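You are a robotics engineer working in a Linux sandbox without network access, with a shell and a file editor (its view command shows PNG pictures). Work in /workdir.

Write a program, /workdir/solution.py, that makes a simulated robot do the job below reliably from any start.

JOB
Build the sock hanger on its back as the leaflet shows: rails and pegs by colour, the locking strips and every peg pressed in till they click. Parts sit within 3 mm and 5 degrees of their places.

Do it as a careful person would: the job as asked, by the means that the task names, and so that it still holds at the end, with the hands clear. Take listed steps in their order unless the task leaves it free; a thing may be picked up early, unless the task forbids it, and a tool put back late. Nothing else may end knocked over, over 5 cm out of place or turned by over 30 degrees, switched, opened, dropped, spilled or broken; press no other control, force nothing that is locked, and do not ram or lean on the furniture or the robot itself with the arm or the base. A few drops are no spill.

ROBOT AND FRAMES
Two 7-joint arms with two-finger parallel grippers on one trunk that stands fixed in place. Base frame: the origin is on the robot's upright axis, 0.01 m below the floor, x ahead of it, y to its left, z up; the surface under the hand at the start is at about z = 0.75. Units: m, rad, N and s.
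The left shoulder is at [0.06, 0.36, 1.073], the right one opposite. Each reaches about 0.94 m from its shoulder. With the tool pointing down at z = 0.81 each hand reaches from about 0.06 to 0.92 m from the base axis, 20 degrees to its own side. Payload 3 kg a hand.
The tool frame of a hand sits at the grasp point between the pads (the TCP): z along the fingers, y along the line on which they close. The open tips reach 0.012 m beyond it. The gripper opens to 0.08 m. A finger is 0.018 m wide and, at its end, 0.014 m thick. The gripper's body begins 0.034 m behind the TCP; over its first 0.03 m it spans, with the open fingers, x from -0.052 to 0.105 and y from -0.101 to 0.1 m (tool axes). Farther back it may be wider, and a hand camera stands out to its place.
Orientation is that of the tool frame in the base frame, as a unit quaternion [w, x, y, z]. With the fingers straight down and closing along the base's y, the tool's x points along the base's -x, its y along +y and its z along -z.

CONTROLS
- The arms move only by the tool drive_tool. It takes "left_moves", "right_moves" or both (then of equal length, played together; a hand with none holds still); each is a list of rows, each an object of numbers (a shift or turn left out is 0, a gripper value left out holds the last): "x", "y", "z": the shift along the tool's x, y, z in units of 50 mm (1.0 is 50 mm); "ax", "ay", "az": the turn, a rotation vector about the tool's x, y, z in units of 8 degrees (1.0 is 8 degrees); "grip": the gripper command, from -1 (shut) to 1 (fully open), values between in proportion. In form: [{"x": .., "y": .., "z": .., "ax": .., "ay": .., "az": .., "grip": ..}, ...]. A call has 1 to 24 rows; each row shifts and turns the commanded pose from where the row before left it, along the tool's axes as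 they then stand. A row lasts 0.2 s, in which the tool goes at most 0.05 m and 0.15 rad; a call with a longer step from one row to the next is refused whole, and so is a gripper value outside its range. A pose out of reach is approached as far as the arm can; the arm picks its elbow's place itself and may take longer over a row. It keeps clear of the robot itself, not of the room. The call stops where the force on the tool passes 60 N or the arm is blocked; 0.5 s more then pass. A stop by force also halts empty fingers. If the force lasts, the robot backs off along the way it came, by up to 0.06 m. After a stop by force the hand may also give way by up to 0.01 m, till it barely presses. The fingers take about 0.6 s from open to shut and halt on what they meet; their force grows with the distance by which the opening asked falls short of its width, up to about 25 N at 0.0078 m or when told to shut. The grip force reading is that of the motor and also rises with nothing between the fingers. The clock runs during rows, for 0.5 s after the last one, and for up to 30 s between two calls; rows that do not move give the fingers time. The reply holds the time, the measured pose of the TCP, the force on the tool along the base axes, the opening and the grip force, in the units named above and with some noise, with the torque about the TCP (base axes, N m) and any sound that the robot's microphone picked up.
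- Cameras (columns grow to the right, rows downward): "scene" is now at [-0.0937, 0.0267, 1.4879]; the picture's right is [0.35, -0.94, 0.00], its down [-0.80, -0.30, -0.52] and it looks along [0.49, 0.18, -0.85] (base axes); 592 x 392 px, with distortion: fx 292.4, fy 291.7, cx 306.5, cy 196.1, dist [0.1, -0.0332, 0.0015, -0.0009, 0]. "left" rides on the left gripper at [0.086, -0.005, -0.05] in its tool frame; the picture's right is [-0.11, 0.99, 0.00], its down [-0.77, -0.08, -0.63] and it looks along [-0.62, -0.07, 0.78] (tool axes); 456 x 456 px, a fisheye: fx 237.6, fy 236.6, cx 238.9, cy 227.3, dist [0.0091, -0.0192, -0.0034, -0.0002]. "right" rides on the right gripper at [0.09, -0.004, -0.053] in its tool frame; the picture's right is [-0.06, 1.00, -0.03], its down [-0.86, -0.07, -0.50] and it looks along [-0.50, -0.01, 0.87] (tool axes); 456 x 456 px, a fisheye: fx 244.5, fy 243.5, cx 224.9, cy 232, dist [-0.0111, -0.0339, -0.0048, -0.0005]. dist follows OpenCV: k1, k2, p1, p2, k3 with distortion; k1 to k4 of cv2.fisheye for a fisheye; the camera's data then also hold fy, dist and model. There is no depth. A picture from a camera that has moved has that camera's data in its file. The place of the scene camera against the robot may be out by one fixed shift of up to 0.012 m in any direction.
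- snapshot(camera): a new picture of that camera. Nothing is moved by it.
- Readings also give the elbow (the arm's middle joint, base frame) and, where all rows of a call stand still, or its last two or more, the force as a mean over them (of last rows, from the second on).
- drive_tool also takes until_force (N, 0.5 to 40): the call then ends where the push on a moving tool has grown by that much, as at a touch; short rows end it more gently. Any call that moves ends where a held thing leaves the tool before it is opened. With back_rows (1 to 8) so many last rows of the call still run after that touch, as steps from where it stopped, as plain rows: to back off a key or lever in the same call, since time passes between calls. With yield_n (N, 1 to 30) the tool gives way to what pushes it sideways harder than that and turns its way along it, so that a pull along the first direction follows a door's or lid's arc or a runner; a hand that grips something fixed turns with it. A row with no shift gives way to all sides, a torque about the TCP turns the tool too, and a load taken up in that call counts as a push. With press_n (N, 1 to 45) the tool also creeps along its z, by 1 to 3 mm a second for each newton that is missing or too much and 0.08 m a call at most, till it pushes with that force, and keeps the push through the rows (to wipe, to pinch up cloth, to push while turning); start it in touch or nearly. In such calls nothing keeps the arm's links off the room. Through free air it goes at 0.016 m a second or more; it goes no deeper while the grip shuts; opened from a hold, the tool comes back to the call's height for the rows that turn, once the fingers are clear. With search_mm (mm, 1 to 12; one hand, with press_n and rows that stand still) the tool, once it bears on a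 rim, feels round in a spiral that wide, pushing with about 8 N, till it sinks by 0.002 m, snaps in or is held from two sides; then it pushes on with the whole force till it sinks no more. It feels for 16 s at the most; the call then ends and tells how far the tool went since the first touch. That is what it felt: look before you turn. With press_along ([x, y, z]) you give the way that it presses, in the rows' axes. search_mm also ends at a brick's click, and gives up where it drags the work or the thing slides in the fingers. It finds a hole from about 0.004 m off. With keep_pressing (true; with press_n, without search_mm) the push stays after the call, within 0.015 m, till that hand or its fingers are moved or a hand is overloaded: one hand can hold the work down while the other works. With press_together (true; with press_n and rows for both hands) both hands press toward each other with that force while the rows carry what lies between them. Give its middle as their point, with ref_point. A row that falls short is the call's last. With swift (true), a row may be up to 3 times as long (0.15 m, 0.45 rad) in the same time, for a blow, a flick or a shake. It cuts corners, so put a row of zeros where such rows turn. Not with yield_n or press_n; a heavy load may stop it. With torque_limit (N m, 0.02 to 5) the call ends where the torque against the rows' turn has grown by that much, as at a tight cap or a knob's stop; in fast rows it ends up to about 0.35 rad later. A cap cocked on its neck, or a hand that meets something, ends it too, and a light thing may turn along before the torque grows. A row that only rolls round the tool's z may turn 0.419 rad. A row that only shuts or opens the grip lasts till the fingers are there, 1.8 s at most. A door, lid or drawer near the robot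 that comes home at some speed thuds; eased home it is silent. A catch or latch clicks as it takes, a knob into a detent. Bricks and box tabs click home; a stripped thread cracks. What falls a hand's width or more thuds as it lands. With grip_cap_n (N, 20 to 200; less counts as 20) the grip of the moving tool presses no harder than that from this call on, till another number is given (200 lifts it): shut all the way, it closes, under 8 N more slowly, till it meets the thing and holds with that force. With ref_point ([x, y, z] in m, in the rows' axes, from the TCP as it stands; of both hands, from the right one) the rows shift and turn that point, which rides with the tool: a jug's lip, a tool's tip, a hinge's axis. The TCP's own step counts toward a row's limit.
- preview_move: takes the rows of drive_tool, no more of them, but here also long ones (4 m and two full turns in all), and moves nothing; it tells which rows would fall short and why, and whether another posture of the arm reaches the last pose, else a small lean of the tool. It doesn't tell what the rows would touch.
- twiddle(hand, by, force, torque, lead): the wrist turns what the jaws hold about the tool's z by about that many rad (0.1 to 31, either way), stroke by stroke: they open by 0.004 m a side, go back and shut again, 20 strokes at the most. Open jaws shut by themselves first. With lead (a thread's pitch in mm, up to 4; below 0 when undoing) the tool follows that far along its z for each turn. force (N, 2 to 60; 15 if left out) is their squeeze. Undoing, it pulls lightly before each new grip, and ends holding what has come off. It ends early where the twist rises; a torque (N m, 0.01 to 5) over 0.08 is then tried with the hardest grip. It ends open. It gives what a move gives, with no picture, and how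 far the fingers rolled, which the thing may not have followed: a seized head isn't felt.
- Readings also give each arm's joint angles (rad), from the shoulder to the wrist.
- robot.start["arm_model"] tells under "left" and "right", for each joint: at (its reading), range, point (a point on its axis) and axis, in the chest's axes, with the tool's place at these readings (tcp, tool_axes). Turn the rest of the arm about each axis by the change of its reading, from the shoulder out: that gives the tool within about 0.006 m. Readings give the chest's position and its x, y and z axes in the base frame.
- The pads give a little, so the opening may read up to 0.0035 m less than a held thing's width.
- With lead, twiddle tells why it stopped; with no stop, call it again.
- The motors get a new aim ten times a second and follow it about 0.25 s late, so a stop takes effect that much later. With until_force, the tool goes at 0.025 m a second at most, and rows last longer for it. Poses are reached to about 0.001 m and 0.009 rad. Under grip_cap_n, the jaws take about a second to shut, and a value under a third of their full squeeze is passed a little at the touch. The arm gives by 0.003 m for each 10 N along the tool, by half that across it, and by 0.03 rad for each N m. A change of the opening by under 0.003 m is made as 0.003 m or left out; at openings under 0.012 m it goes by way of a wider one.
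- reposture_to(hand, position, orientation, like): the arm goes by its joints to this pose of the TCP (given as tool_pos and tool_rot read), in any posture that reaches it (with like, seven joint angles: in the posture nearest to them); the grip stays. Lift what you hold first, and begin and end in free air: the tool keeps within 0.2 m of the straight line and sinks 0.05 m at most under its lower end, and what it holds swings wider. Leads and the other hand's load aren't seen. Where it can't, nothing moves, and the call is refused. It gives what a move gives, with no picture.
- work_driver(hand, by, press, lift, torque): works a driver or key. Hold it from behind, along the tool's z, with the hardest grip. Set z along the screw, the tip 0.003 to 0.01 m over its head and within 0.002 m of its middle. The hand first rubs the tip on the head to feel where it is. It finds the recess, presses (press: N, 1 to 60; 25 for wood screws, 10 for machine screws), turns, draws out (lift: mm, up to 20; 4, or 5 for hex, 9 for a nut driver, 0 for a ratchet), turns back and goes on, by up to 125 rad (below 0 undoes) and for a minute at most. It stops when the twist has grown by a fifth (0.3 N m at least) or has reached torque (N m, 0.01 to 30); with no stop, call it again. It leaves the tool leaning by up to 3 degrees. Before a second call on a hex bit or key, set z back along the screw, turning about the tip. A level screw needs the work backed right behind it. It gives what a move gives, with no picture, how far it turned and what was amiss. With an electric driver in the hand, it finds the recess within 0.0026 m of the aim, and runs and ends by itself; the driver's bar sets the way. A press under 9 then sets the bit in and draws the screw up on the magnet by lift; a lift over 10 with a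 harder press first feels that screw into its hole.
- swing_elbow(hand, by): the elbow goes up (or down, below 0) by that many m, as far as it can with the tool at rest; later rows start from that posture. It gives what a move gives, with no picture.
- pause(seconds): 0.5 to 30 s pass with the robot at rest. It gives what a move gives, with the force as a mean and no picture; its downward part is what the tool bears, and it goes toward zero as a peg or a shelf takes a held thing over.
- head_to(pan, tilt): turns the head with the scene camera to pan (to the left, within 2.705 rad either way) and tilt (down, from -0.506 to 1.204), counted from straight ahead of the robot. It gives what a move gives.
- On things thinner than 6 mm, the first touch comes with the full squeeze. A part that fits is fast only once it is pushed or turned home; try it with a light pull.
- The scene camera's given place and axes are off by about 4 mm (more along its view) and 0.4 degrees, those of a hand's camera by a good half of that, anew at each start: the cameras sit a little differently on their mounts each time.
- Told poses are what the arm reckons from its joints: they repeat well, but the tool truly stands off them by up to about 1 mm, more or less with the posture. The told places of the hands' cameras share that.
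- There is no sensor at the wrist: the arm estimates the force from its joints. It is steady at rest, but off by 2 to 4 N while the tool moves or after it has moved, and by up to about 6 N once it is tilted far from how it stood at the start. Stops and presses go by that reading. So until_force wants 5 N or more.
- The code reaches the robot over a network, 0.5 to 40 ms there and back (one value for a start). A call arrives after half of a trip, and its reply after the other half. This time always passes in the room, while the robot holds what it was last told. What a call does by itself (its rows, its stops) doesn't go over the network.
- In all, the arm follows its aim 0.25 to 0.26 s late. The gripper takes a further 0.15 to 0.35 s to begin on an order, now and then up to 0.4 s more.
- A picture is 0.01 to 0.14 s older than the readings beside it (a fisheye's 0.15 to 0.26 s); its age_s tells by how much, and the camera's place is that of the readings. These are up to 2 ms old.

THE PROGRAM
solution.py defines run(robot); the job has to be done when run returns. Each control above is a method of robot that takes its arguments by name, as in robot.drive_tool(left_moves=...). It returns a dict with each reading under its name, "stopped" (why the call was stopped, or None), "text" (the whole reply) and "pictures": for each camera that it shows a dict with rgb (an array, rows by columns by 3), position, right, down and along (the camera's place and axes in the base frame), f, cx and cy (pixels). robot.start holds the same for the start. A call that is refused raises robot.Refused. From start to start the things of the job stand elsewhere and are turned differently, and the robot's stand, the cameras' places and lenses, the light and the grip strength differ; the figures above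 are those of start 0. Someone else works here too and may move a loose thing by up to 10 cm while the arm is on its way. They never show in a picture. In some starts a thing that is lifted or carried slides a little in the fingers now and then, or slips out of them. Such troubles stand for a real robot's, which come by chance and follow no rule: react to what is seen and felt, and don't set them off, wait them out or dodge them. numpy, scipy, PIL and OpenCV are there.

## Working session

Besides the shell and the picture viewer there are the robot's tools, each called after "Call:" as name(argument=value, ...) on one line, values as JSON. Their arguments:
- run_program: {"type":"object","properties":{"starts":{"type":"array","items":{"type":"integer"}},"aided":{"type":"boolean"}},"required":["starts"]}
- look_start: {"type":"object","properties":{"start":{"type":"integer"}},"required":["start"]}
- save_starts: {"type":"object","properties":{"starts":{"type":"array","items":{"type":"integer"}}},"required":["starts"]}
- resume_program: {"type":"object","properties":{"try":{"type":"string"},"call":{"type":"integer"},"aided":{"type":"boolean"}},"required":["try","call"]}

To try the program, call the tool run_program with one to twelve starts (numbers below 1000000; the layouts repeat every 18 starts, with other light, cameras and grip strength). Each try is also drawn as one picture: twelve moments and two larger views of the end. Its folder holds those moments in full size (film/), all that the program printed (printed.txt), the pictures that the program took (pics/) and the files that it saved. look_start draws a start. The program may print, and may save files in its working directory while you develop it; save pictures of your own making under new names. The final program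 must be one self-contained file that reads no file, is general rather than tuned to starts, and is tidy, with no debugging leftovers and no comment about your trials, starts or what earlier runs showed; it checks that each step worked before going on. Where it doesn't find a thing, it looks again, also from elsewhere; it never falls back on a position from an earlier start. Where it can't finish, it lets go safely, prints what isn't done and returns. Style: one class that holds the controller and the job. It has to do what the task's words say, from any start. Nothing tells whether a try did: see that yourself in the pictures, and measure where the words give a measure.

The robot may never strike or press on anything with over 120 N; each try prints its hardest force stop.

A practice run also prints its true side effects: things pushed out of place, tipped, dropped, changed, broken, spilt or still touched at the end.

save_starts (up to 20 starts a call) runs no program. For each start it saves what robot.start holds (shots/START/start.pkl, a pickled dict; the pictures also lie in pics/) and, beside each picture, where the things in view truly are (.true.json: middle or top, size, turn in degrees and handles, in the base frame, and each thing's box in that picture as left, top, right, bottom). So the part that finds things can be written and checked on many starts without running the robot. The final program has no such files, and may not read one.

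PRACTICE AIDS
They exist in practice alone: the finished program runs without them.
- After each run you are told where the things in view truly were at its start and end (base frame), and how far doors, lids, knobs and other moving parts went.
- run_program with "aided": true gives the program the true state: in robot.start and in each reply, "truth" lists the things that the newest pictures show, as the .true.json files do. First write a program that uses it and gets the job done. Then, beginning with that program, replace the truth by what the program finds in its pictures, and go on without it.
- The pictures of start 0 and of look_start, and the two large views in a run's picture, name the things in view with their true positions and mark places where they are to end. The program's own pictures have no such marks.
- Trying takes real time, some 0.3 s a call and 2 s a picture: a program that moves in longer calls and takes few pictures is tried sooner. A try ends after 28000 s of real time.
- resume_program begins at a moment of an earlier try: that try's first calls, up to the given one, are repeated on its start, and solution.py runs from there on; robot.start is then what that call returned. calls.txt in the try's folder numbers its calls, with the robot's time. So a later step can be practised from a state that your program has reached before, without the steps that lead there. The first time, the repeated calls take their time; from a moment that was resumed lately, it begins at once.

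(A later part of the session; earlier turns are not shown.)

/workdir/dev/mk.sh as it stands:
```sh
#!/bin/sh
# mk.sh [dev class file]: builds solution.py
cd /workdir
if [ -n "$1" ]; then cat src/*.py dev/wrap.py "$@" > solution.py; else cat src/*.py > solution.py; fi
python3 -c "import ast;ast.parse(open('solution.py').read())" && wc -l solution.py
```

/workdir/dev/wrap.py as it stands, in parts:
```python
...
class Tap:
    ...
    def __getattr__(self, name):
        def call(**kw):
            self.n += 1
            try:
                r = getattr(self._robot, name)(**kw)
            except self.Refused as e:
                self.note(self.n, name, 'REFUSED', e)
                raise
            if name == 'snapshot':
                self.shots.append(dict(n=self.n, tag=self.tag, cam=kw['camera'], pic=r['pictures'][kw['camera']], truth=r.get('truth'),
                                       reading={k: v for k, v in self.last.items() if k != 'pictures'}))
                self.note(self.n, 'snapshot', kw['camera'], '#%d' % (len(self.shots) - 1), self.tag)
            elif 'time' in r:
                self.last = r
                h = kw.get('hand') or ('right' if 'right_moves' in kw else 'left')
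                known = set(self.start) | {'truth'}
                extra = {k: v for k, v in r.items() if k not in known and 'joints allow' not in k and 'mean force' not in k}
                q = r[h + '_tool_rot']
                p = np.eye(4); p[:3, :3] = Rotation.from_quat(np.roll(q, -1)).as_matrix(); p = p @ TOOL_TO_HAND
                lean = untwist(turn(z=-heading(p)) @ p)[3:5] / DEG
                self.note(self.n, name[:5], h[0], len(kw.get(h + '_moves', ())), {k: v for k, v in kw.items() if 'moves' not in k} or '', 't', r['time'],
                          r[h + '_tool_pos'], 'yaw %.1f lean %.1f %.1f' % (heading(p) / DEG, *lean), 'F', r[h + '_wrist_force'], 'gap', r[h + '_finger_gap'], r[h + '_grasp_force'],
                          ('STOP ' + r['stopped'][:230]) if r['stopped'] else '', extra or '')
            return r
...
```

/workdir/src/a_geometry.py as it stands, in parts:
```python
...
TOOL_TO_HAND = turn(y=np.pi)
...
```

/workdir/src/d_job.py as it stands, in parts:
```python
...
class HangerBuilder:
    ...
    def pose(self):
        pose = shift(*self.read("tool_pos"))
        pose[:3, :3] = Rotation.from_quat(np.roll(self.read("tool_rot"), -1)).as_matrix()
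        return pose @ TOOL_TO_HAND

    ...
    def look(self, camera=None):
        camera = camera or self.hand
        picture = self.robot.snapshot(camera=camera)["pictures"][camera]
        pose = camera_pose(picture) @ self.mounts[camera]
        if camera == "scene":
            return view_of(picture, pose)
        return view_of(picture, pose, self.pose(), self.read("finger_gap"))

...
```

```bash
cd /workdir; grep -E "^==|^   [a-z]|click|^reach|fit white frame" runs/007_start9/trace.txt | sed -e 's/  */ /g' | cut -c1-150 | awk 'NR>5' | head -92
```

```text
== yellow rail left 0.07 (3, 0, 0, 0, 18)
 fit white frame 1 v 1 at [519.1 -17.6 748.3] 0.2 d [ 0.15 -0.19 -0.66 -0.03 0.02 0.02] sup 0.84 share 0.93 n 285
 fit white frame 1 v 1 at [519.4 -17.2 748.2] 0.3 d [ 0.28 0.35 -0.11 -0. 0.01 0.04] sup 0.76 share 0.87 n 243
 lined [-0.62 -0.09 15.92 0.12 0.12 0.22]
 down [ 0.31 0.24 0.12 -0.23 -0.22 -0.01]
 fit white frame 1 v 1 at [519.9 -17.2 748.3] 0.3 d [ 0.54 -0.02 0.09 0.07 -0.03 0.05] sup 0.87 share 0.93 n 316
 seated [-0.79 0.58 0.84 0.03 0.19 -0.06]
== green rail left 0.12 (3, 0, 0, 0, 18)
 fit white frame 2 v 1 at [519.8 -16.6 748.9] 0.3 d [-0.11 0.59 0.61 -0.16 -0.02 -0.02] sup 0.83 share 0.87 n 439
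 fit white frame 2 v 1 at [519.9 -16.7 748.9] 0.3 d [ 0.1 -0.02 0.03 0.05 0.11 -0.01] sup 0.71 share 0.75 n 379
 lined [ 0.47 0.06 17.37 0.03 0.05 -0.06]
 down [ 0.12 -0.69 -0.64 0.03 0.05 -0.06]
 fit white frame 2 v 1 at [520.1 -16.4 748.8] 0.4 d [ 0.18 0.24 -0.15 -0.01 -0.12 0.08] sup 0.84 share 0.87 n 465
 seated [-0.89 -0.85 0.52 -0.14 0.27 0.04]
== blue rail left 1.75 (5.5, 0, 0, 0, 18)
 fit white frame 3 v 1 at [520. -16.8 748.8] 0.2 d [-0.09 -0.36 0.01 -0.21 0.06 -0.13] sup 0.83 share 0.86 n 434
 fit white frame 3 v 1 at [520.1 -17.1 749. ] 0.2 d [ 0.13 -0.32 0.21 -0.11 0.09 -0.02] sup 0.74 share 0.79 n 345
 lined [ 0.43 -0.31 16.7 0.25 -0.05 0.18]
 down [ 0.14 -0.53 0.2 -0.2 0.07 -0.28]
 fit white frame 3 v 1 at [520.8 -18.3 748.9] 0.2 d [ 0.64 -1.23 -0.07 0.11 -0.03 -0.01] sup 0.87 share 0.90 n 476
 seated [-0.94 0.27 0.71 0.03 -0.04 -0.12]
== pink rail left 1.83 (5.5, 0, 0, 0, 18)
 fit white frame 4 v 1 at [520.2 -18.3 749.3] 0.3 d [-0.6 0.07 0.34 0.55 -0.05 0.07] sup 0.76 share 0.80 n 537
 fit white frame 4 v 1 at [520.2 -18.2 749.2] 0.3 d [ 0.06 0.05 -0.03 0.05 0.05 0.02] sup 0.68 share 0.76 n 420
 lined [ 0.18 0.13 17.45 0.26 0.3 0.19]
 down [ 0.27 -0.2 11.25 -0.2 0.07 -0.04]
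 fit white frame 4 v 1 at [521. -18.8 749.4] 0.3 d [ 0.73 -0.61 0.15 -0.07 -0.04 -0.01] sup 0.79 share 0.82 n 577
 seated [-0.89 -0.58 0.44 0.04 0.18 -0.15]
== orange strip 1 left 0.10 (3, 0, 0, 0, 18)
 fit white frame 5 v 1 at [520.5 -18.1 749.3] 0.3 d [-0.41 0.76 -0.13 -0.42 -0.19 -0.01] sup 0.81 share 0.84 n 536
 fit white frame 5 v 1 at [520.5 -18.2 749.8] 0.3 d [-0.03 -0.1 0.5 -0.09 0.19 -0.03] sup 0.77 share 0.82 n 441
 lined [-0.24 -0.16 10.4 0.16 -0.18 -0.14]
 down [-0.36 0.14 0.7 0.16 -0.02 -0.14]
 pressed 8 [ 0.14 0.63 0.6 0.16 -0.02 -0.14]
 pressed 15 [ 0.35 1.03 0.6 0.16 -0.02 -0.14]
 pressed 22 [ 1.05 1.43 -0.5 0.24 -0.1 -0.14]
 pressed 30 [ 1.55 1.93 -0.5 0.24 -0.1 -0.14]
 pressed 37 [ 2.45 2.82 -0.6 0.4 -0.1 -0.14]
 pressed 45 [ 2.85 3.22 -0.7 0.48 -0.35 -0.14]
 rest [ 2.85 3.22 -0.7 0.48 -0.35 -0.14]
 fit white frame 5 v 1 at [523.5 -20.7 749.2] 0.3 d [ 2.95 -2.53 -0.53 0.02 -0.11 0.08] sup 0.61 share 0.74 n 576
 seated [ 0.16 0.31 -0.12 -0.05 0.13 -0.2 ]
== orange strip 2 left 0.17 (3, 0, 0, 0, 18)
 fit white frame 6 v 1 at [524.7 -20.7 749.3] 0.3 d [ 1.18 -0. 0.05 0.04 0.17 -0.01] sup 0.82 share 0.84 n 507
 fit white frame 6 v 1 at [525. -20.7 749.7] 0.4 d [ 0.35 -0.02 0.36 -0.06 -0.09 0.03] sup 0.71 share 0.79 n 368
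 lined [ 0.38 0.52 10.77 -0.16 -0.07 0.01]
 down [0.75 0.26 1.17 0.25 0.01 0.01]
 pressed 8 [0.55 0.56 1.07 0.25 0.01 0.01]
 pressed 15 [ 1.15 1.06 0.97 0.25 0.01 -0.15]
 pressed 22 [ 1.45 1.36 0.87 0.25 0.01 -0.15]
 pressed 30 [ 2.36 2.66 -0.12 0.33 -0.07 -0.15]
 pressed 37 [ 2.76 3.15 -0.12 0.41 -0.15 0.01]
 pressed 45 [ 3.16 3.95 -0.52 0.82 -0.23 0.01]
 rest [ 3.26 3.95 -0.52 0.82 -0.23 0.01]
 fit white frame 6 v 1 at [524.7 -22.5 749.3] 1.7 d [-0.31 -1.76 -0.35 0.04 0.04 1.38] sup 0.65 share 0.78 n 517
 seated [-0.04 0.47 -0.03 0.09 -0.11 0.02]
== blue peg 1 right 0.48 (41, 0, 0, 0, 18)
 fit white frame 7 v 1 at [524.2 -21.7 749.7] 1.5 d [-0.48 0.78 0.38 -0.05 0.13 -0.19] sup 0.88 share 0.94 n 761
 fit white frame 7 v 1 at [524.6 -21.6 749.2] 1.5 d [ 0.44 0.06 -0.53 0. 0.07 -0.03] sup 0.84 share 0.90 n 568
 lined [-0.02 -0.35 12.51 0.04 -0.11 -0.02]
 down [-0.54 -0.24 0.21 0.04 -0.11 -0.02]
 pressed 8 [ 0.67 0.75 0.12 0.27 0.12 -0.02]
 pressed 15 [ 1.07 1.25 0.02 0.27 0. -0.02]
 pressed 22 [ 1.38 2.14 0.22 0.27 0. -0.02]
 pressed 30 [ 2.38 2.64 -0.07 0.39 0. -0.02]
 pressed 37 [ 2.69 3.03 -0.17 0.39 -0.11 -0.13]
 pressed 45 [ 3.6 4.13 -0.26 0.62 -0.23 -0.01]
 rest [ 3.7 4.13 -0.26 0.62 -0.34 -0.01]
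 fit white frame 7 v 1 at [527.9 -18.1 749.1] 1.2 d [ 3.36 3.44 -0.08 0.01 0.05 -0.36] sup 0.82 share 0.86 n 658
 seated [ 6.21 -2.04 5.43 -3.86 0.71 -0.68]
== blue peg 9 right 0.21 (41, 0, 0, 0, 18)
 fit white frame 8 v 1 at [528. -18.1 749.4] 1.2 d [0.06 0.01 0.38 0.05 0.03 0.03] sup 0.89 share 0.92 n 815
 fit white frame 8 v 1 at [528.1 -18.1 749.1] 1.1 d [ 0.12 -0.01 -0.3 -0.04 -0.01 -0.04] sup 0.84 share 0.88 n 615
 lined [ 0.1 -0.59 13.2 0.14 0.11 -0.19]
 down [ 0.24 0.3 5.5 0.25 -0.01 -0.19]
 pressed 8 [ 0.26 0.59 -0.2 0.25 -0.12 -0.19]
 pressed 15 [ 0.78 1.67 -0.3 0.24 -0.47 -0.19]
 pressed 22 [ 1.6 2.36 -0.3 0.36 -0.58 -0.19]
 pressed 30 [ 1.81 2.75 -0.4 0.47 -0.58 -0.19]
 pressed 37 [ 2.23 3.64 -0.7 0.47 -0.58 -0.19]
 pressed 45 [ 2.33 3.84 -0.8 0.59 -0.7 -0.07]
 rest [ 2.43 3.84 -0.8 0.59 -0.7 -0.07]
 fit white frame 8 v 1 at [530.3 -13.1 748.9] 0.7 d [ 2.33 4.94 -0.24 0.1 -0.04 -0.44] sup 0.82 share 0.86 n 688
 seated [-3.07 -4.94 0.07 -0.1 0.04 0.44]
== blue peg 4 right 0.48 (41, 0, 0, 0, 11)
 fit white frame 9 v 1 at [530. -13.1 749.1] 0.8 d [-0.36 -0.03 0.25 0.16 -0.17 0.11] sup 0.86 share 0.88 n 717
 fit white frame 9 v 1 at [530.2 -13.2 748.7] 0.7 d [ 0.19 -0.05 -0.41 -0.15 0.08 -0.07] sup 0.87 share 0.88 n 575
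 lined [-0.41 0.85 13.29 -0.16 -0.14 -0.34]
 down [-0.25 0.56 -0.01 -0.28 -0.14 0.11]
 pressed 8 [ 0.05 0.46 -0.11 -0.05 -0.15 0.23]
 pressed 15 [ 0.75 0.95 -0.1 -0.05 -0.26 0.23]
 pressed 22 [ 1.15 1.35 -0.2 0.06 -0.15 0.23]
```

```bash
cd /workdir && awk '/== orange strip 1/{f=1} /== orange strip 2/{f=0} /== blue peg 9/{f=1} /== blue peg 4/{f=0} f' runs/007_start9/trace.txt | grep -v "snapshot\|fit white\|^   [a-z]" | sed -e 's/  */ /g' -e 's/stopped in row//' -e 's/the force on the tool changed.*got//' | cut -c1-190; grep "^reach" runs/007_start9/trace.txt | sed -e 's/  */ /g' | cut -c1-120; grep -c "click\|sound" runs/007_start9/trace.txt
```

```text
== orange strip 1 left 0.10 (3, 0, 0, 0, 18)
112 drive l 15 t 187.8 [0.5645, 0.2442, 0.8135] yaw 0.1 lean 0.0 0.3 F [0.6, 0.5, 0.5] gap 0.0372 0.2 
 fit orange strip 1 v 1 at [563.8 244.1 748.9] 0.3 d [ 0.6 -0.26 -0.17 -0. -0.08 -0.08] sup 1.00 share 1.00 n 128
114 drive l 2 t 188.8 [0.5642, 0.2437, 0.801] yaw 0.3 lean 0.1 -0.0 F [-0.2, 1.2, 0.6] gap 0.0372 0.1 
115 drive l 1 {'until_force': 12} t 190.8 [0.5636, 0.2445, 0.7646] yaw 0.5 lean 0.1 -0.1 F [0.0, 0.7, 1.3] gap 0.0372 0.1 
116 drive l 1 t 191.9 [0.5637, 0.2445, 0.7644] yaw 0.3 lean 0.1 -0.1 F [0.1, 0.8, 1.1] gap 0.0183 49.2 
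117 drive l 2 t 192.9 [0.5637, 0.2445, 0.7645] yaw 0.3 lean 0.1 -0.1 F [0.6, 0.7, 0.5] gap 0.0183 49.2 
 fit orange strip 1 v 1 at [563.8 244.1 748.7] 0.3 d [ 0.04 -0.03 -0.29 0.04 -0.1 -0.01] sup 1.00 share 1.00 n 108
119 drive l 3 t 194.0 [0.5641, 0.2443, 0.7802] yaw 0.5 lean 0.1 -0.1 F [-0.1, 0.7, -1.3] gap 0.0183 48.9 
120 drive l 17 t 198.0 [0.436, -0.0196, 0.8287] yaw -89.9 lean -0.0 -0.0 F [0.3, 0.0, -0.6] gap 0.0183 49.0 
 fit orange strip 1 v 1 at [436.1 -19.5 812.8] -90.0 d [-0.13 0.54 -0.34 -0.01 -0.31 -0.03] sup 0.98 share 0.99 n 109
122 drive l 6 t 199.8 [0.4356, -0.0188, 0.802] yaw -89.4 lean 0.1 0.1 F [-0.3, 1.6, 0.2] gap 0.0183 48.8 
 fit orange strip 1 v 1 at [435.6 -19. 786.8] -89.4 d [ 0.33 -0.11 0.66 0.02 0.1 0.01] sup 1.00 share 1.00 n 106
124 drive l 2 t 200.9 [0.4356, -0.0179, 0.7962] yaw -89.8 lean 0.2 -0.3 F [0.0, 0.1, 0.8] gap 0.0183 48.5 
125 drive l 1 {'until_force': 7} t 202.2 [0.4359, -0.0178, 0.7865] yaw -89.8 lean 0.2 -0.2 F [-0.4, 0.5, 1.1] gap 0.0183 49.0 STOP  1 (left hand): "}
126 drive l 5 {'press_n': 8} t 203.7 [0.4364, -0.0183, 0.7864] yaw -89.8 lean 0.2 -0.2 F [-0.6, 1.0, 7.5] gap 0.0183 49.0 
127 drive l 5 {'press_n': 15} t 205.2 [0.4368, -0.0185, 0.7864] yaw -89.8 lean 0.2 -0.2 F [-1.0, 1.5, 13.5] gap 0.0183 49.3 
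128 drive l 5 {'press_n': 22} t 206.7 [0.4372, -0.0192, 0.7853] yaw -89.8 lean 0.2 -0.2 F [-2.9, 3.7, 20.6] gap 0.0183 48.8 {'heard': 'snap'}
129 drive l 5 {'press_n': 30} t 208.3 [0.4377, -0.0197, 0.7853] yaw -89.8 lean 0.2 -0.2 F [-3.1, 4.0, 28.8] gap 0.0183 49.2 
130 drive l 5 {'press_n': 37} t 209.8 [0.4386, -0.0206, 0.7852] yaw -89.8 lean 0.4 -0.2 F [-2.5, 3.2, 34.1] gap 0.0183 48.8 
131 drive l 5 {'press_n': 45} t 211.3 [0.439, -0.021, 0.7851] yaw -89.8 lean 0.5 -0.5 F [-5.1, 6.3, 43.7] gap 0.0183 49.5 
132 drive l 1 t 212.0 [0.439, -0.021, 0.7851] yaw -89.8 lean 0.5 -0.5 F [-5.1, 6.1, 43.7] gap 0.0183 49.2 
133 drive l 1 t 214.2 [0.4391, -0.021, 0.7849] yaw -89.8 lean 0.3 -0.5 F [-0.7, 1.3, -0.9] gap 0.0273 0.0 
134 drive l 4 t 215.5 [0.4327, -0.0154, 0.8206] yaw -89.8 lean -0.4 0.2 F [-0.2, 0.1, -1.1] gap 0.0273 0.0 
 fit orange strip 1 v 1 at [439. -21.3 769.8] -89.9 d [ 2.82 3.21 -0.81 0.06 0.15 -0.11] sup 1.00 share 1.00 n 127
== blue peg 9 right 0.21 (41, 0, 0, 0, 18)
186 drive r 17 t 290.0 [0.6838, -0.3469, 0.8558] yaw 78.6 lean -0.1 -0.2 F [-0.3, -0.4, 0.8] gap 0.0294 0.0 
 fit wood block 12 v 1 at [ 596.8 -330.3 749. ] 43.0 d [-0.36 0.61 0.08 -0.16 -0.02 -0.08] sup 0.75 share 0.83 n 915
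188 drive r 2 t 291.1 [0.6829, -0.3465, 0.8446] yaw 78.6 lean -0.0 0.3 F [-0.7, 0.0, 0.7] gap 0.0294 0.0 
189 drive r 1 {'until_force': 12} t 293.1 [0.6833, -0.3472, 0.806] yaw 78.6 lean 0.1 -0.2 F [0.5, -0.2, 0.2] gap 0.0294 0.1 
190 drive r 1 t 294.3 [0.6832, -0.3472, 0.8059] yaw 78.6 lean 0.1 -0.2 F [0.9, 0.6, 0.6] gap 0.0114 49.1 
191 drive r 2 t 295.2 [0.6833, -0.3472, 0.806] yaw 78.6 lean 0.1 -0.2 F [0.6, 0.5, 0.6] gap 0.0114 49.4 
 fit blue peg 1 v 1 at [ 682.9 -347.7 754.3] 76.8 d [-0.87 0.09 -1.49 0.01 1.76 -1.67] sup 0.58 share 0.89 n 74
193 drive r 3 t 296.3 [0.6831, -0.3474, 0.822] yaw 78.6 lean 0.1 -0.2 F [0.2, -0.2, 1.0] gap 0.0114 49.6 
194 drive r 18 t 300.6 [0.5258, 0.0837, 0.8931] yaw 1.1 lean -0.2 -0.1 F [-0.2, 0.3, 0.1] gap 0.0114 49.7 
 fit blue peg 1 v 1 at [526. 84. 843.] 1.1 d [ 0.06 0.36 0.16 -0.08 0.08 0. ] sup 0.55 share 0.90 n 73
 fit blue rail 1 v 1 at [525.7 84. 756.7] 1.2 d [ 0.01 0.27 0.02 -0. 0. 0.14] sup 0.81 share 0.95 n 114
196 drive r 7 t 302.7 [0.5254, 0.0833, 0.8285] yaw 1.1 lean 0.1 0.2 F [-0.2, -0.9, 0.3] gap 0.0114 48.7 
 fit blue peg 1 v 1 at [525.2 83.7 778.3] 1.0 d [-0.14 -0.19 -0.09 -0.08 -0.08 -0.13] sup 0.46 share 0.68 n 74
 fit blue rail 1 v 1 at [525.8 84.1 756.4] 1.2 d [-0.05 0.13 0.11 -0. -0.01 0.03] sup 0.84 share 0.94 n 94
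198 drive r 2 t 303.8 [0.5261, 0.0831, 0.8241] yaw 1.1 lean 0.2 0.2 F [0.3, -0.6, 0.2] gap 0.0114 48.8 
199 drive r 1 {'until_force': 7} t 305.0 [0.5262, 0.084, 0.8164] yaw 1.1 lean 0.3 0.1 F [0.0, -0.7, 2.0] gap 0.0114 49.0 STOP  1 (right hand): "}
200 drive r 5 {'press_n': 8} t 306.6 [0.5262, 0.0843, 0.8107] yaw 1.1 lean 0.3 -0.0 F [0.4, -1.0, 3.7] gap 0.0114 48.6 
201 drive r 5 {'press_n': 15} t 308.1 [0.5267, 0.0854, 0.8106] yaw 1.1 lean 0.3 -0.3 F [-0.2, -2.7, 13.8] gap 0.0114 48.6 
202 drive r 5 {'press_n': 22} t 309.6 [0.5275, 0.0861, 0.8106] yaw 1.1 lean 0.5 -0.5 F [0.3, -2.7, 21.0] gap 0.0114 48.9 
203 drive r 5 {'press_n': 30} t 311.1 [0.5277, 0.0865, 0.8105] yaw 1.1 lean 0.6 -0.5 F [-1.3, -3.1, 28.4] gap 0.0114 49.1 
204 drive r 5 {'press_n': 37} t 312.6 [0.5281, 0.0874, 0.8102] yaw 1.1 lean 0.6 -0.5 F [-1.5, -4.3, 36.0] gap 0.0114 48.6 
205 drive r 5 {'press_n': 45} t 314.2 [0.5282, 0.0876, 0.8101] yaw 1.3 lean 0.7 -0.6 F [-3.5, -6.1, 44.5] gap 0.0114 49.2 
206 drive r 1 t 314.9 [0.5283, 0.0876, 0.8101] yaw 1.3 lean 0.7 -0.6 F [-3.5, -5.6, 44.3] gap 0.0114 49.1 
207 drive r 1 t 316.5 [0.5288, 0.0872, 0.81] yaw 1.3 lean 0.7 -0.6 F [-0.4, -0.6, 0.3] gap 0.0192 0.0 
208 drive r 4 t 317.9 [0.5236, 0.0811, 0.8429] yaw 1.1 lean -0.7 0.8 F [0.6, 0.6, 0.6] gap 0.0192 0.1 
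 fit blue peg 1 v 1 at [523.3 87.1 758.5] 1.0 d [-2.51 3.02 -2.22 -1.22 -0.76 -0.14] sup 0.01 share 0.62 n 93
reach 0.76 0.6729 0.6729 [-0.27 0.82 0.8 -0.14 0.08 0.19] [-0.555, 0.867, -0.066, 1.19, 0.056, 1.087, -0.028]
reach 0.78 0.6928 0.6933 [ 0.11 -0.27 -0.4 -0.03 0.11 -0.28] [-0.562, 0.97, -0.066, 1.009, 0.058, 1.166, -0.017]
reach 0.79 0.7028 0.7016 [ 0.28 0.27 0.4 0.24 -0.4 0.19] [-0.567, 1.025, -0.063, 0.913, 0.061, 1.199, -0.026]
reach 0.8 0.7128 0.7126 [-0.06 -0.03 -0.3 -0.11 -0.03 0.19] [-0.572, 1.119, -0.063, 0.74, 0.058, 1.283, -0.019]
reach 0.81 0.7228 0.7194 [-4.19 0.24 0.3 -0.07 0.22 -0.17] [-0.59, 1.258, -0.037, 0.483, 0.033, 1.403, -0.002]
reach 0.82 0.7328 0.7194 [-14.21 0.1 0. -0.07 0.22 -0.17] [-0.59, 1.258, -0.037, 0.483, 0.033, 1.403, -0.002]
reach 0.4 0.3138 0.3135 [-0.28 -0. 0.6 -0.11 -0.03 -0.28] [-0.545, -0.115, -0.058, 2.724, -0.017, 0.534, 0.019]
reach 0.32 0.2345 0.2335 [-0.71 -0.39 -0.8 0.25 -0.04 0.3 ] [-0.55, -0.354, -0.065, 2.972, -0.035, 0.524, 0.016]
reach 0.3 0.2147 0.2148 [ 0.65 -0.41 0.1 -0.08 -0.14 -0.17] [-0.56, -0.424, -0.054, 3.03, -0.049, 0.534, 0.037]
reach 0.28 0.1950 0.1958 [0.01 0. 0.8 0.19 0.18 0.41] [-1.548, -1.063, 1.26, 2.985, 1.183, 1.121, -0.789]
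reach 0.26 0.1753 0.1752 [ 0.14 0.35 -0.2 -0.22 -0.07 -0.17] [-1.536, -1.358, 1.342, 3.033, 1.319, 1.379, -0.827]
reach 0.24 0.1558 0.1713 [16.26 -0. -0.3 -0.22 -0.07 -0.17] [-1.58, -1.632, 1.424, 3.033, 1.429, 1.646, -0.869]
reach 0.4 0.3138 0.3136 [-0.3 -0.5 -0.8 0.11 0.03 -0.17] [-2.049, -1.415, 1.489, 2.595, 1.419, 1.482, -0.901]
0
```

```bash
cd /workdir && grep -n "heard" runs/007_start9/trace.txt | sed -e 's/  */ /g' -e 's/STOP.*{/STOP {/' | cut -c1-260; grep -E "peg|down|pressed (8|45)" runs/007_start9/trace.txt | awk '/== blue peg 1/{f=1} f' | grep -v fit | sed -e 's/  */ /g' | cut -c1-60 | paste - - - -; grep "^199 " runs/007_start9/trace.txt
```

```text
273:128 drive l 5 {'press_n': 22} t 206.7 [0.4372, -0.0192, 0.7853] yaw -89.8 lean 0.2 -0.2 F [-2.9, 3.7, 20.6] gap 0.0183 48.8 {'heard': 'snap'}
318:153 drive l 5 {'press_n': 30} t 237.4 [0.6125, -0.0224, 0.7844] yaw -89.8 lean 0.1 -0.2 F [-4.6, 3.2, 28.8] gap 0.018 49.3 {'heard': 'snap'}
564:286 drive r 5 {'press_n': 45} t 417.5 [0.4942, 0.0317, 0.811] yaw -0.1 lean 0.5 -0.3 F [-3.8, -4.8, 42.2] gap 0.0114 49.2 {'heard': 'snap'}
== blue peg 1 right 0.48 (41, 0, 0, 0, 18)	 down [-0.54 -0.24 0.21 0.04 -0.11 -0.02]	 pressed 8 [ 0.67 0.75 0.12 0.27 0.12 -0.02]	 pressed 45 [ 3.6 4.13 -0.26 0.62 -0.23 -0.01]
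== blue peg 9 right 0.21 (41, 0, 0, 0, 18)	 down [ 0.24 0.3 5.5 0.25 -0.01 -0.19]	 pressed 8 [ 0.26 0.59 -0.2 0.25 -0.12 -0.19]	 pressed 45 [ 2.33 3.84 -0.8 0.59 -0.7 -0.07]
== blue peg 4 right 0.48 (41, 0, 0, 0, 11)	 down [-0.25 0.56 -0.01 -0.28 -0.14 0.11]	 pressed 8 [ 0.05 0.46 -0.11 -0.05 -0.15 0.23]	 pressed 45 [ 3.06 3.24 -0.59 0.29 -0.61 0.23]
== yellow peg 7 right 0.08 (41, 0, 0, 0, 18)	 down [-0.29 0.06 -0.86 0.15 -0.22 -0.18]	 pressed 45 [ 4.67 2.46 -1.92 0.49 -0.21 -0.06]	== yellow peg 5 right 0.14 (41, 0, 0, 0, 18)
 down [ 0.92 0.56 -0.29 0.2 -0.02 0. ]	 pressed 45 [ 4.33 3.14 -0.78 0.43 -0.6 0. ]	== yellow peg 8 right 0.22 (41, 0, 0, 0, 18)	 down [ 0.76 0.45 7.09 0.07 0.06 -0.1 ]
 pressed 45 [ 2.96 4.04 -0.62 0.3 -0.39 0.02]			
199 drive r 1 {'until_force': 7} t 305.0 [0.5262, 0.084, 0.8164] yaw 1.1 lean 0.3 0.1 F [0.0, -0.7, 2.0] gap 0.0114 49.0 STOP stopped in row 1 (right hand): the force on the tool changed by as much as was asked; the commanded pose now lies on the row's line, as far along as the tool got {'stopped in row 1 (right hand)': "the force on the tool changed by as much as was asked; the commanded pose now lies on the row's line, as far along as the tool got"}
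```

View /workdir/runs/007_start9/film.png

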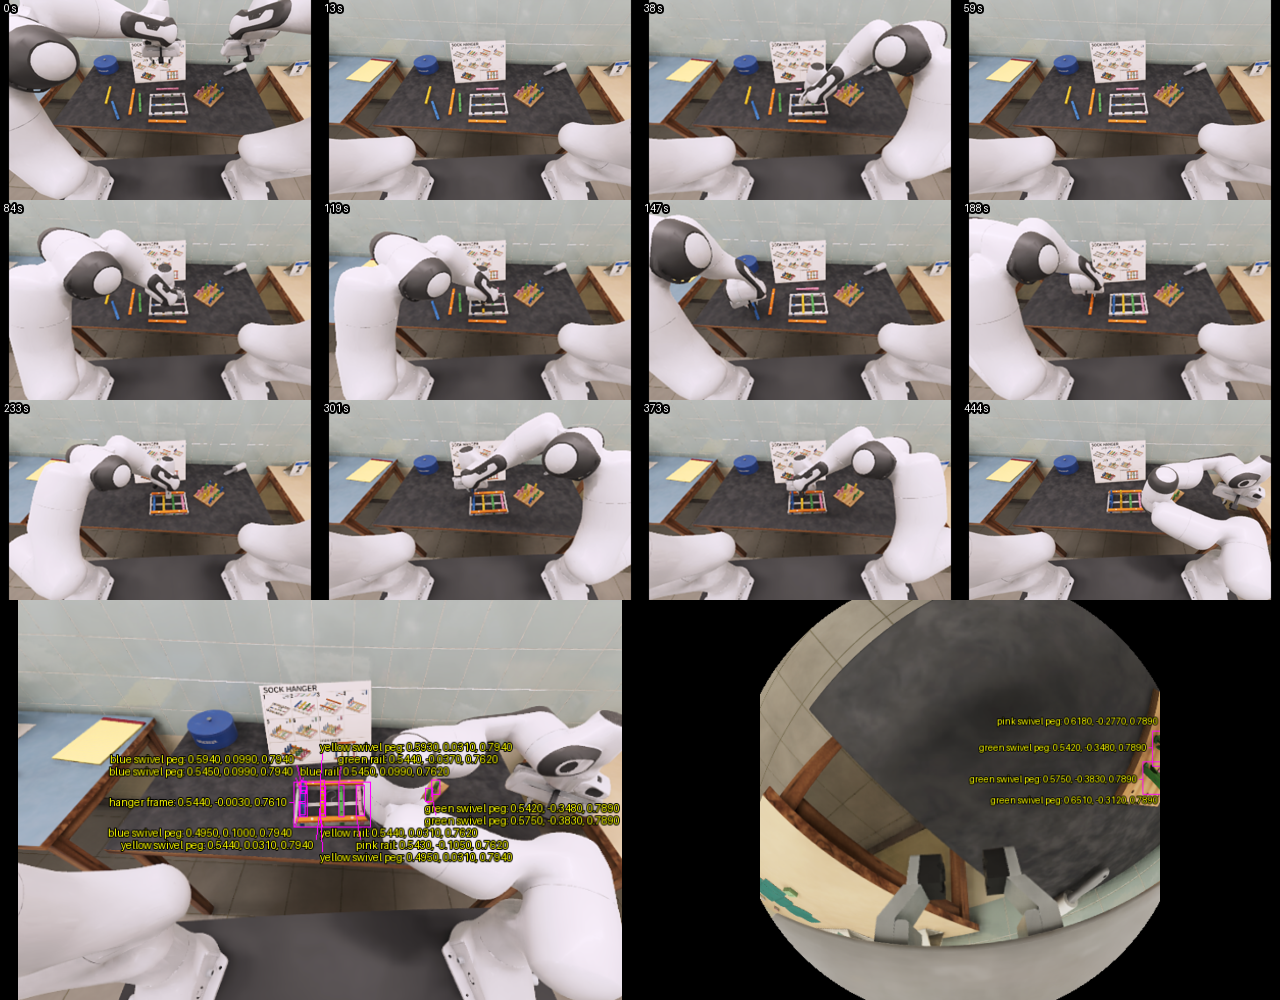

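```bash
cd /workdir && grep "until_force': 7" runs/007_start9/trace.txt | sed -e 's/  */ /g' -e 's/STOP.*/STOP/' | cut -c1-160; sed -n 197,200p runs/007_start9/calls.txt
sed -i "s/and 'mean force' not in k}/and 'mean force' not in k and 'stopped in' not in k}/; s/r\['stopped'\]\[:230\]/r['stopped'].replace('the force on the tool changed by as much as was asked', 'FORCE').split('; the commanded')[0][:230]/" dev/wrap.py
cat > dev/x_probe.py <<'E'

class Dev(HangerBuilder):
    def build(self):
        self.hand = 'right'
        def z(mm):
            r = self.reading = self.robot.drive_tool(right_moves=[{'z': mm / 50}, {}, {}])
            T = r.get('truth') or []
            T = T['things'] if isinstance(T, dict) else T
            print(mm, r['right_tool_pos'], r['right_mean force'], r.get('heard', ''), [(t['centre'][2], t['tilt']) for t in T if t['name'] in ('hanger frame', 'blue rail')])
        for i in range(22): z(1.05)
        self.look()
        for i in range(8): z(-3)
        self.look(); z(0)
E
dev/mk.sh dev/x_probe.py
```

```text
57 drive l 1 {'until_force': 7} t 120.6 [0.519, 0.0171, 0.7714] yaw 0.1 lean -0.3 -0.1 F [-0.5, 1.2, 1.1] gap 0.0141 49.2 STOP
74 drive l 1 {'until_force': 7} t 139.8 [0.5196, -0.051, 0.7708] yaw 0.3 lean -0.5 0.2 F [0.1, 0.7, 3.5] gap 0.0144 49.2 
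91 drive l 1 {'until_force': 7} t 160.4 [0.5193, 0.0843, 0.7736] yaw 0.0 lean -0.5 0.1 F [-1.4, 0.6, 5.1] gap 0.0141 48.8 
108 drive l 1 {'until_force': 7} t 181.5 [0.5208, -0.1202, 0.7847] yaw 0.3 lean 0.1 -0.0 F [-0.7, -0.6, -0.2] gap 0.0141 49.7 STOP
125 drive l 1 {'until_force': 7} t 202.2 [0.4359, -0.0178, 0.7865] yaw -89.8 lean 0.2 -0.2 F [-0.4, 0.5, 1.1] gap 0.0183 49.0 STOP
149 drive l 1 {'until_force': 7} t 231.4 [0.6101, -0.0208, 0.7857] yaw -89.7 lean -0.0 -0.2 F [0.3, 1.6, 0.5] gap 0.018 48.8 STOP
175 drive r 1 {'until_force': 7} t 272.3 [0.5708, 0.0806, 0.8117] yaw 0.5 lean 0.0 0.2 F [0.3, 0.0, -0.2] gap 0.0114 49.7 STOP
199 drive r 1 {'until_force': 7} t 305.0 [0.5262, 0.084, 0.8164] yaw 1.1 lean 0.3 0.1 F [0.0, -0.7, 2.0] gap 0.0114 49.0 STOP
223 drive r 1 {'until_force': 7} t 336.3 [0.4791, 0.0876, 0.8107] yaw 0.5 lean -0.3 0.1 F [0.6, -1.1, 2.0] gap 0.0114 49.2 STOP
247 drive r 1 {'until_force': 7} t 368.3 [0.5821, 0.0224, 0.8105] yaw -1.3 lean -0.2 0.1 F [0.0, -0.7, 1.9] gap 0.0114 49.1 STOP
266 drive r 1 {'until_force': 7} t 392.9 [0.5364, 0.0249, 0.8108] yaw 0.2 lean 0.3 0.2 F [-0.1, 0.0, 3.3] gap 0.0114 49.0 
285 drive r 1 {'until_force': 7} t 416.0 [0.492, 0.0281, 0.8187] yaw -0.2 lean 0.2 0.1 F [0.3, -0.2, 3.4] gap 0.0114 49.0 STOP
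197 302.7 s snapshot
198 303.8 s drive_tool
199 305.0 s drive_tool
200 306.6 s drive_tool
1006 solution.py
```

Call:
resume_program(try="007_start9", call=198, aided=true)

```text
start 9: the program ran to its end; ended at 339 s after 33 calls; force stops 0; side effects: sa blue peg0 is still touched; picture: runs/008_start9/film.png
truly, at the start (base frame, m): hanger frame middle [0.519, -0.018, 0.761], turned -90.0 degrees; blue rail middle [0.484, 0.348, 0.755], turned 116.0 degrees; yellow rail middle [0.63, 0.428, 0.755], turned 93.0 degrees; green rail middle [0.546, 0.185, 0.755], turned 97.0 degrees; pink rail middle [0.674, -0.019, 0.755], turned -180.0 degrees; blue swivel peg middle [0.683, -0.347, 0.789], turned -14.0 degrees; blue swivel peg middle [0.51, -0.314, 0.789], turned -152.0 degrees; blue swivel peg middle [0.607, -0.418, 0.789], turned 17.0 degrees; yellow swivel peg middle [0.645, -0.382, 0.789], turned -132.0 degrees; yellow swivel peg middle [0.581, -0.313, 0.789], turned -94.0 degrees; yellow swivel peg middle [0.548, -0.279, 0.789], turned 22.0 degrees; green swivel peg middle [0.543, -0.349, 0.789], turned -110.0 degrees; green swivel peg middle [0.575, -0.383, 0.789], turned -26.0 degrees; green swivel peg middle [0.651, -0.312, 0.789], turned -51.0 degrees; pink swivel peg middle [0.586, -0.243, 0.789], turned -146.0 degrees; pink swivel peg middle [0.618, -0.278, 0.789], turned -44.0 degrees
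truly, at the end (base frame, m): hanger frame middle [0.528, -0.018, 0.761], turned -89.0 degrees; blue rail middle [0.525, 0.084, 0.762], turned 91.0 degrees; yellow rail middle [0.528, 0.017, 0.762], turned 91.0 degrees; green rail middle [0.529, -0.052, 0.762], turned 92.0 degrees; pink rail middle [0.531, -0.12, 0.762], turned -89.0 degrees; blue swivel peg middle [0.525, 0.084, 0.807], turned -89.0 degrees; blue swivel peg middle [0.51, -0.314, 0.789], turned -152.0 degrees; blue swivel peg middle [0.574, 0.085, 0.794], turned 90.0 degrees; yellow swivel peg middle [0.645, -0.382, 0.789], turned -132.0 degrees; yellow swivel peg middle [0.58, -0.313, 0.789], turned -94.0 degrees; yellow swivel peg middle [0.548, -0.279, 0.789], turned 22.0 degrees; green swivel peg middle [0.542, -0.349, 0.789], turned -110.0 degrees; green swivel peg middle [0.575, -0.383, 0.789], turned -26.0 degrees; green swivel peg middle [0.651, -0.312, 0.789], turned -51.0 degrees; pink swivel peg middle [0.586, -0.243, 0.789], turned -146.0 degrees; pink swivel peg middle [0.618, -0.278, 0.789], turned -44.0 degrees
1.05 [0.5261, 0.0835, 0.8228] [0.08, -0.3, 1.04]  [(0.761, 0), (0.762, 0)]
1.05 [0.5262, 0.0833, 0.8219] [0.66, 0.25, 0.52]  [(0.761, 0), (0.762, 0)]
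1.05 [0.5261, 0.0832, 0.8209] [1.17, 1.18, 1.6]  [(0.761, 0), (0.762, 0)]
1.05 [0.526, 0.0831, 0.8201] [0.47, 0.2, 1.76]  [(0.761, 0), (0.762, 0)]
1.05 [0.5259, 0.0835, 0.8179] [0.26, -0.66, 1.8]  [(0.761, 0), (0.762, 0)]
1.05 [0.5263, 0.0833, 0.8172] [-0.58, -1.23, 1.06]  [(0.761, 0), (0.762, 0)]
1.05 [0.5261, 0.0845, 0.8157] [0.46, -0.5, 0.79]  [(0.761, 0), (0.762, 0)]
1.05 [0.526, 0.0842, 0.8146] [0.46, -0.13, 0.86]  [(0.761, 0), (0.762, 0)]
1.05 [0.5263, 0.0844, 0.8138] [0.02, 0.15, 0.05]  [(0.761, 0), (0.762, 0)]
1.05 [0.5261, 0.0843, 0.8126] [-0.84, -0.94, -0.5]  [(0.761, 0), (0.762, 0)]
1.05 [0.5261, 0.0844, 0.8117] [-0.69, -0.39, 0.29]  [(0.761, 0), (0.762, 0)]
1.05 [0.5263, 0.0845, 0.8108] [-1.11, -0.06, 0.38]  [(0.761, 0), (0.762, 0)]
1.05 [0.5264, 0.0846, 0.8108] [-1.14, -0.04, 2.57]  [(0.761, 0), (0.762, 0)]
1.05 [0.5258, 0.0843, 0.8108] [-1.07, -0.61, 5.19]  [(0.761, 0), (0.762, 0)]
1.05 [0.526, 0.0849, 0.8108] [-0.5, -1.32, 6.83]  [(0.761, 0), (0.762, 0)]
1.05 [0.526, 0.085, 0.8107] [-0.95, -0.86, 8.55]  [(0.761, 0), (0.762, 0)]
1.05 [0.5259, 0.085, 0.8105] [-1.45, -1.25, 10.48]  [(0.761, 0), (0.762, 0)]
1.05 [0.5262, 0.0854, 0.8105] [-1.65, -1.51, 12.33]  [(0.761, 0), (0.762, 0)]
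1.05 [0.5261, 0.0852, 0.8105] [-0.54, -0.21, 13.89]  [(0.761, 0), (0.762, 0)]
1.05 [0.5262, 0.0854, 0.8104] [-1.65, -1.47, 17.52]  [(0.761, 0), (0.762, 0)]
1.05 [0.5263, 0.0855, 0.8104] [-2.18, -1.7, 19.53]  [(0.761, 0), (0.762, 0)]
1.05 [0.5267, 0.0854, 0.8104] [-2.73, -2.21, 21.58]  [(0.761, 0), (0.762, 0)]
-3 [0.5269, 0.0853, 0.8104] [-0.97, -0.66, 15.61]  [(0.761, 0), (0.762, 0)]
-3 [0.5267, 0.085, 0.8105] [-0.08, 0.75, 10.05]  [(0.761, 0), (0.762, 0)]
-3 [0.5257, 0.085, 0.8107] [-0.43, -0.31, 5.94]  [(0.761, 0), (0.762, 0)]
-3 [0.5255, 0.0838, 0.8116] [-0.59, -0.6, 0.93]  [(0.761, 0), (0.762, 0)]
-3 [0.5254, 0.0837, 0.8145] [0.14, -0.29, 0.71]  [(0.761, 0), (0.762, 0)]
-3 [0.5255, 0.0839, 0.8176] [0.99, -0.14, 0.46]  [(0.761, 0), (0.762, 0)]
-3 [0.5255, 0.0839, 0.8206] [0.61, -1.19, 0.66]  [(0.761, 0), (0.762, 0)]
-3 [0.5257, 0.0838, 0.824] [1.31, 0.11, 0.78]  [(0.761, 0), (0.762, 0)]
0 [0.5257, 0.0838, 0.824] [1.37, 0.34, 0.86]  [(0.761, 0), (0.762, 0)]
```

```bash
cd /workdir && cat > dev/x_probe.py <<'E'

class Dev(HangerBuilder):
    def build(self):
        self.hand = 'right'
        def mv(d, **kw):
            v = (self.pose() @ TOOL_TO_HAND)[:3, :3].T @ np.array(d, float) / 50
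            r = self.reading = self.robot.drive_tool(right_moves=[dict(zip('xyz', v.tolist()), **kw), {}, {}])
            if 'heard' in r: print('HEARD', r['heard'], r['right_tool_pos'], r['right_mean force'])
            return r
        def ramp(tag, xy):
            for i in range(40):
                p = self.pose()[:2, 3]
                r = mv([*((xy - p) * 1000), -2])
                if 'heard' in r or r['right_mean force'][2] > 52: break
            print(tag, r['right_tool_pos'], r['right_mean force'], r['right_moment'])
            while r['right_mean force'][2] > 3:
                p = self.pose()[:2, 3]
                r = mv([*((xy - p) * 1000), 3])
        xy = np.array([.5259, .0842])
        ramp('A', xy)
        mv([0, 0, 0], grip=-.4); mv([0, 0, 45]); mv([0, 0, 0], grip=-1); self.look(); mv([0, 0, -12])
        ramp('C', xy)
        mv([0, 0, 20]); self.look()
E
dev/mk.sh dev/x_probe.py
```

```text
1016 solution.py
```

Call:
resume_program(try="007_start9", call=198)

```text
start 9: the program ran to its end; ended at 379 s after 68 calls; force stops 0; side effects: none; picture: runs/009_start9/film.png
truly, at the start (base frame, m): hanger frame middle [0.519, -0.018, 0.761], turned -90.0 degrees; blue rail middle [0.484, 0.348, 0.755], turned 116.0 degrees; yellow rail middle [0.63, 0.428, 0.755], turned 93.0 degrees; green rail middle [0.546, 0.185, 0.755], turned 97.0 degrees; pink rail middle [0.674, -0.019, 0.755], turned -180.0 degrees; blue swivel peg middle [0.683, -0.347, 0.789], turned -14.0 degrees; blue swivel peg middle [0.51, -0.314, 0.789], turned -152.0 degrees; blue swivel peg middle [0.607, -0.418, 0.789], turned 17.0 degrees; yellow swivel peg middle [0.645, -0.382, 0.789], turned -132.0 degrees; yellow swivel peg middle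 [0.581, -0.313, 0.789], turned -94.0 degrees; yellow swivel peg middle [0.548, -0.279, 0.789], turned 22.0 degrees; green swivel peg middle [0.543, -0.349, 0.789], turned -110.0 degrees; green swivel peg middle [0.575, -0.383, 0.789], turned -26.0 degrees; green swivel peg middle [0.651, -0.312, 0.789], turned -51.0 degrees; pink swivel peg middle [0.586, -0.243, 0.789], turned -146.0 degrees; pink swivel peg middle [0.618, -0.278, 0.789], turned -44.0 degrees
truly, at the end (base frame, m): hanger frame middle [0.527, -0.018, 0.761], turned -89.0 degrees; blue rail middle [0.524, 0.083, 0.762], turned 91.0 degrees; yellow rail middle [0.527, 0.016, 0.762], turned 91.0 degrees; green rail middle [0.528, -0.053, 0.762], turned 92.0 degrees; pink rail middle [0.53, -0.121, 0.762], turned -89.0 degrees; blue swivel peg middle [0.524, 0.083, 0.794], turned -89.0 degrees; blue swivel peg middle [0.51, -0.314, 0.789], turned -152.0 degrees; blue swivel peg middle [0.573, 0.084, 0.794], turned 90.0 degrees; yellow swivel peg middle [0.645, -0.382, 0.789], turned -132.0 degrees; yellow swivel peg middle [0.58, -0.313, 0.789], turned -94.0 degrees; yellow swivel peg middle [0.548, -0.279, 0.789], turned 22.0 degrees; green swivel peg middle [0.542, -0.349, 0.789], turned -110.0 degrees; green swivel peg middle [0.575, -0.383, 0.789], turned -26.0 degrees; green swivel peg middle [0.651, -0.312, 0.789], turned -51.0 degrees; pink swivel peg middle [0.586, -0.243, 0.789], turned -146.0 degrees; pink swivel peg middle [0.618, -0.278, 0.789], turned -44.0 degrees
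A [0.5261, 0.0845, 0.8098] [1.29, 0.23, 55.53] [-0.33, 0.28, 0.02]
C [0.5263, 0.0846, 0.8397] [-1.52, -0.81, 54.55] [-0.09, 0.16, -0.01]
```

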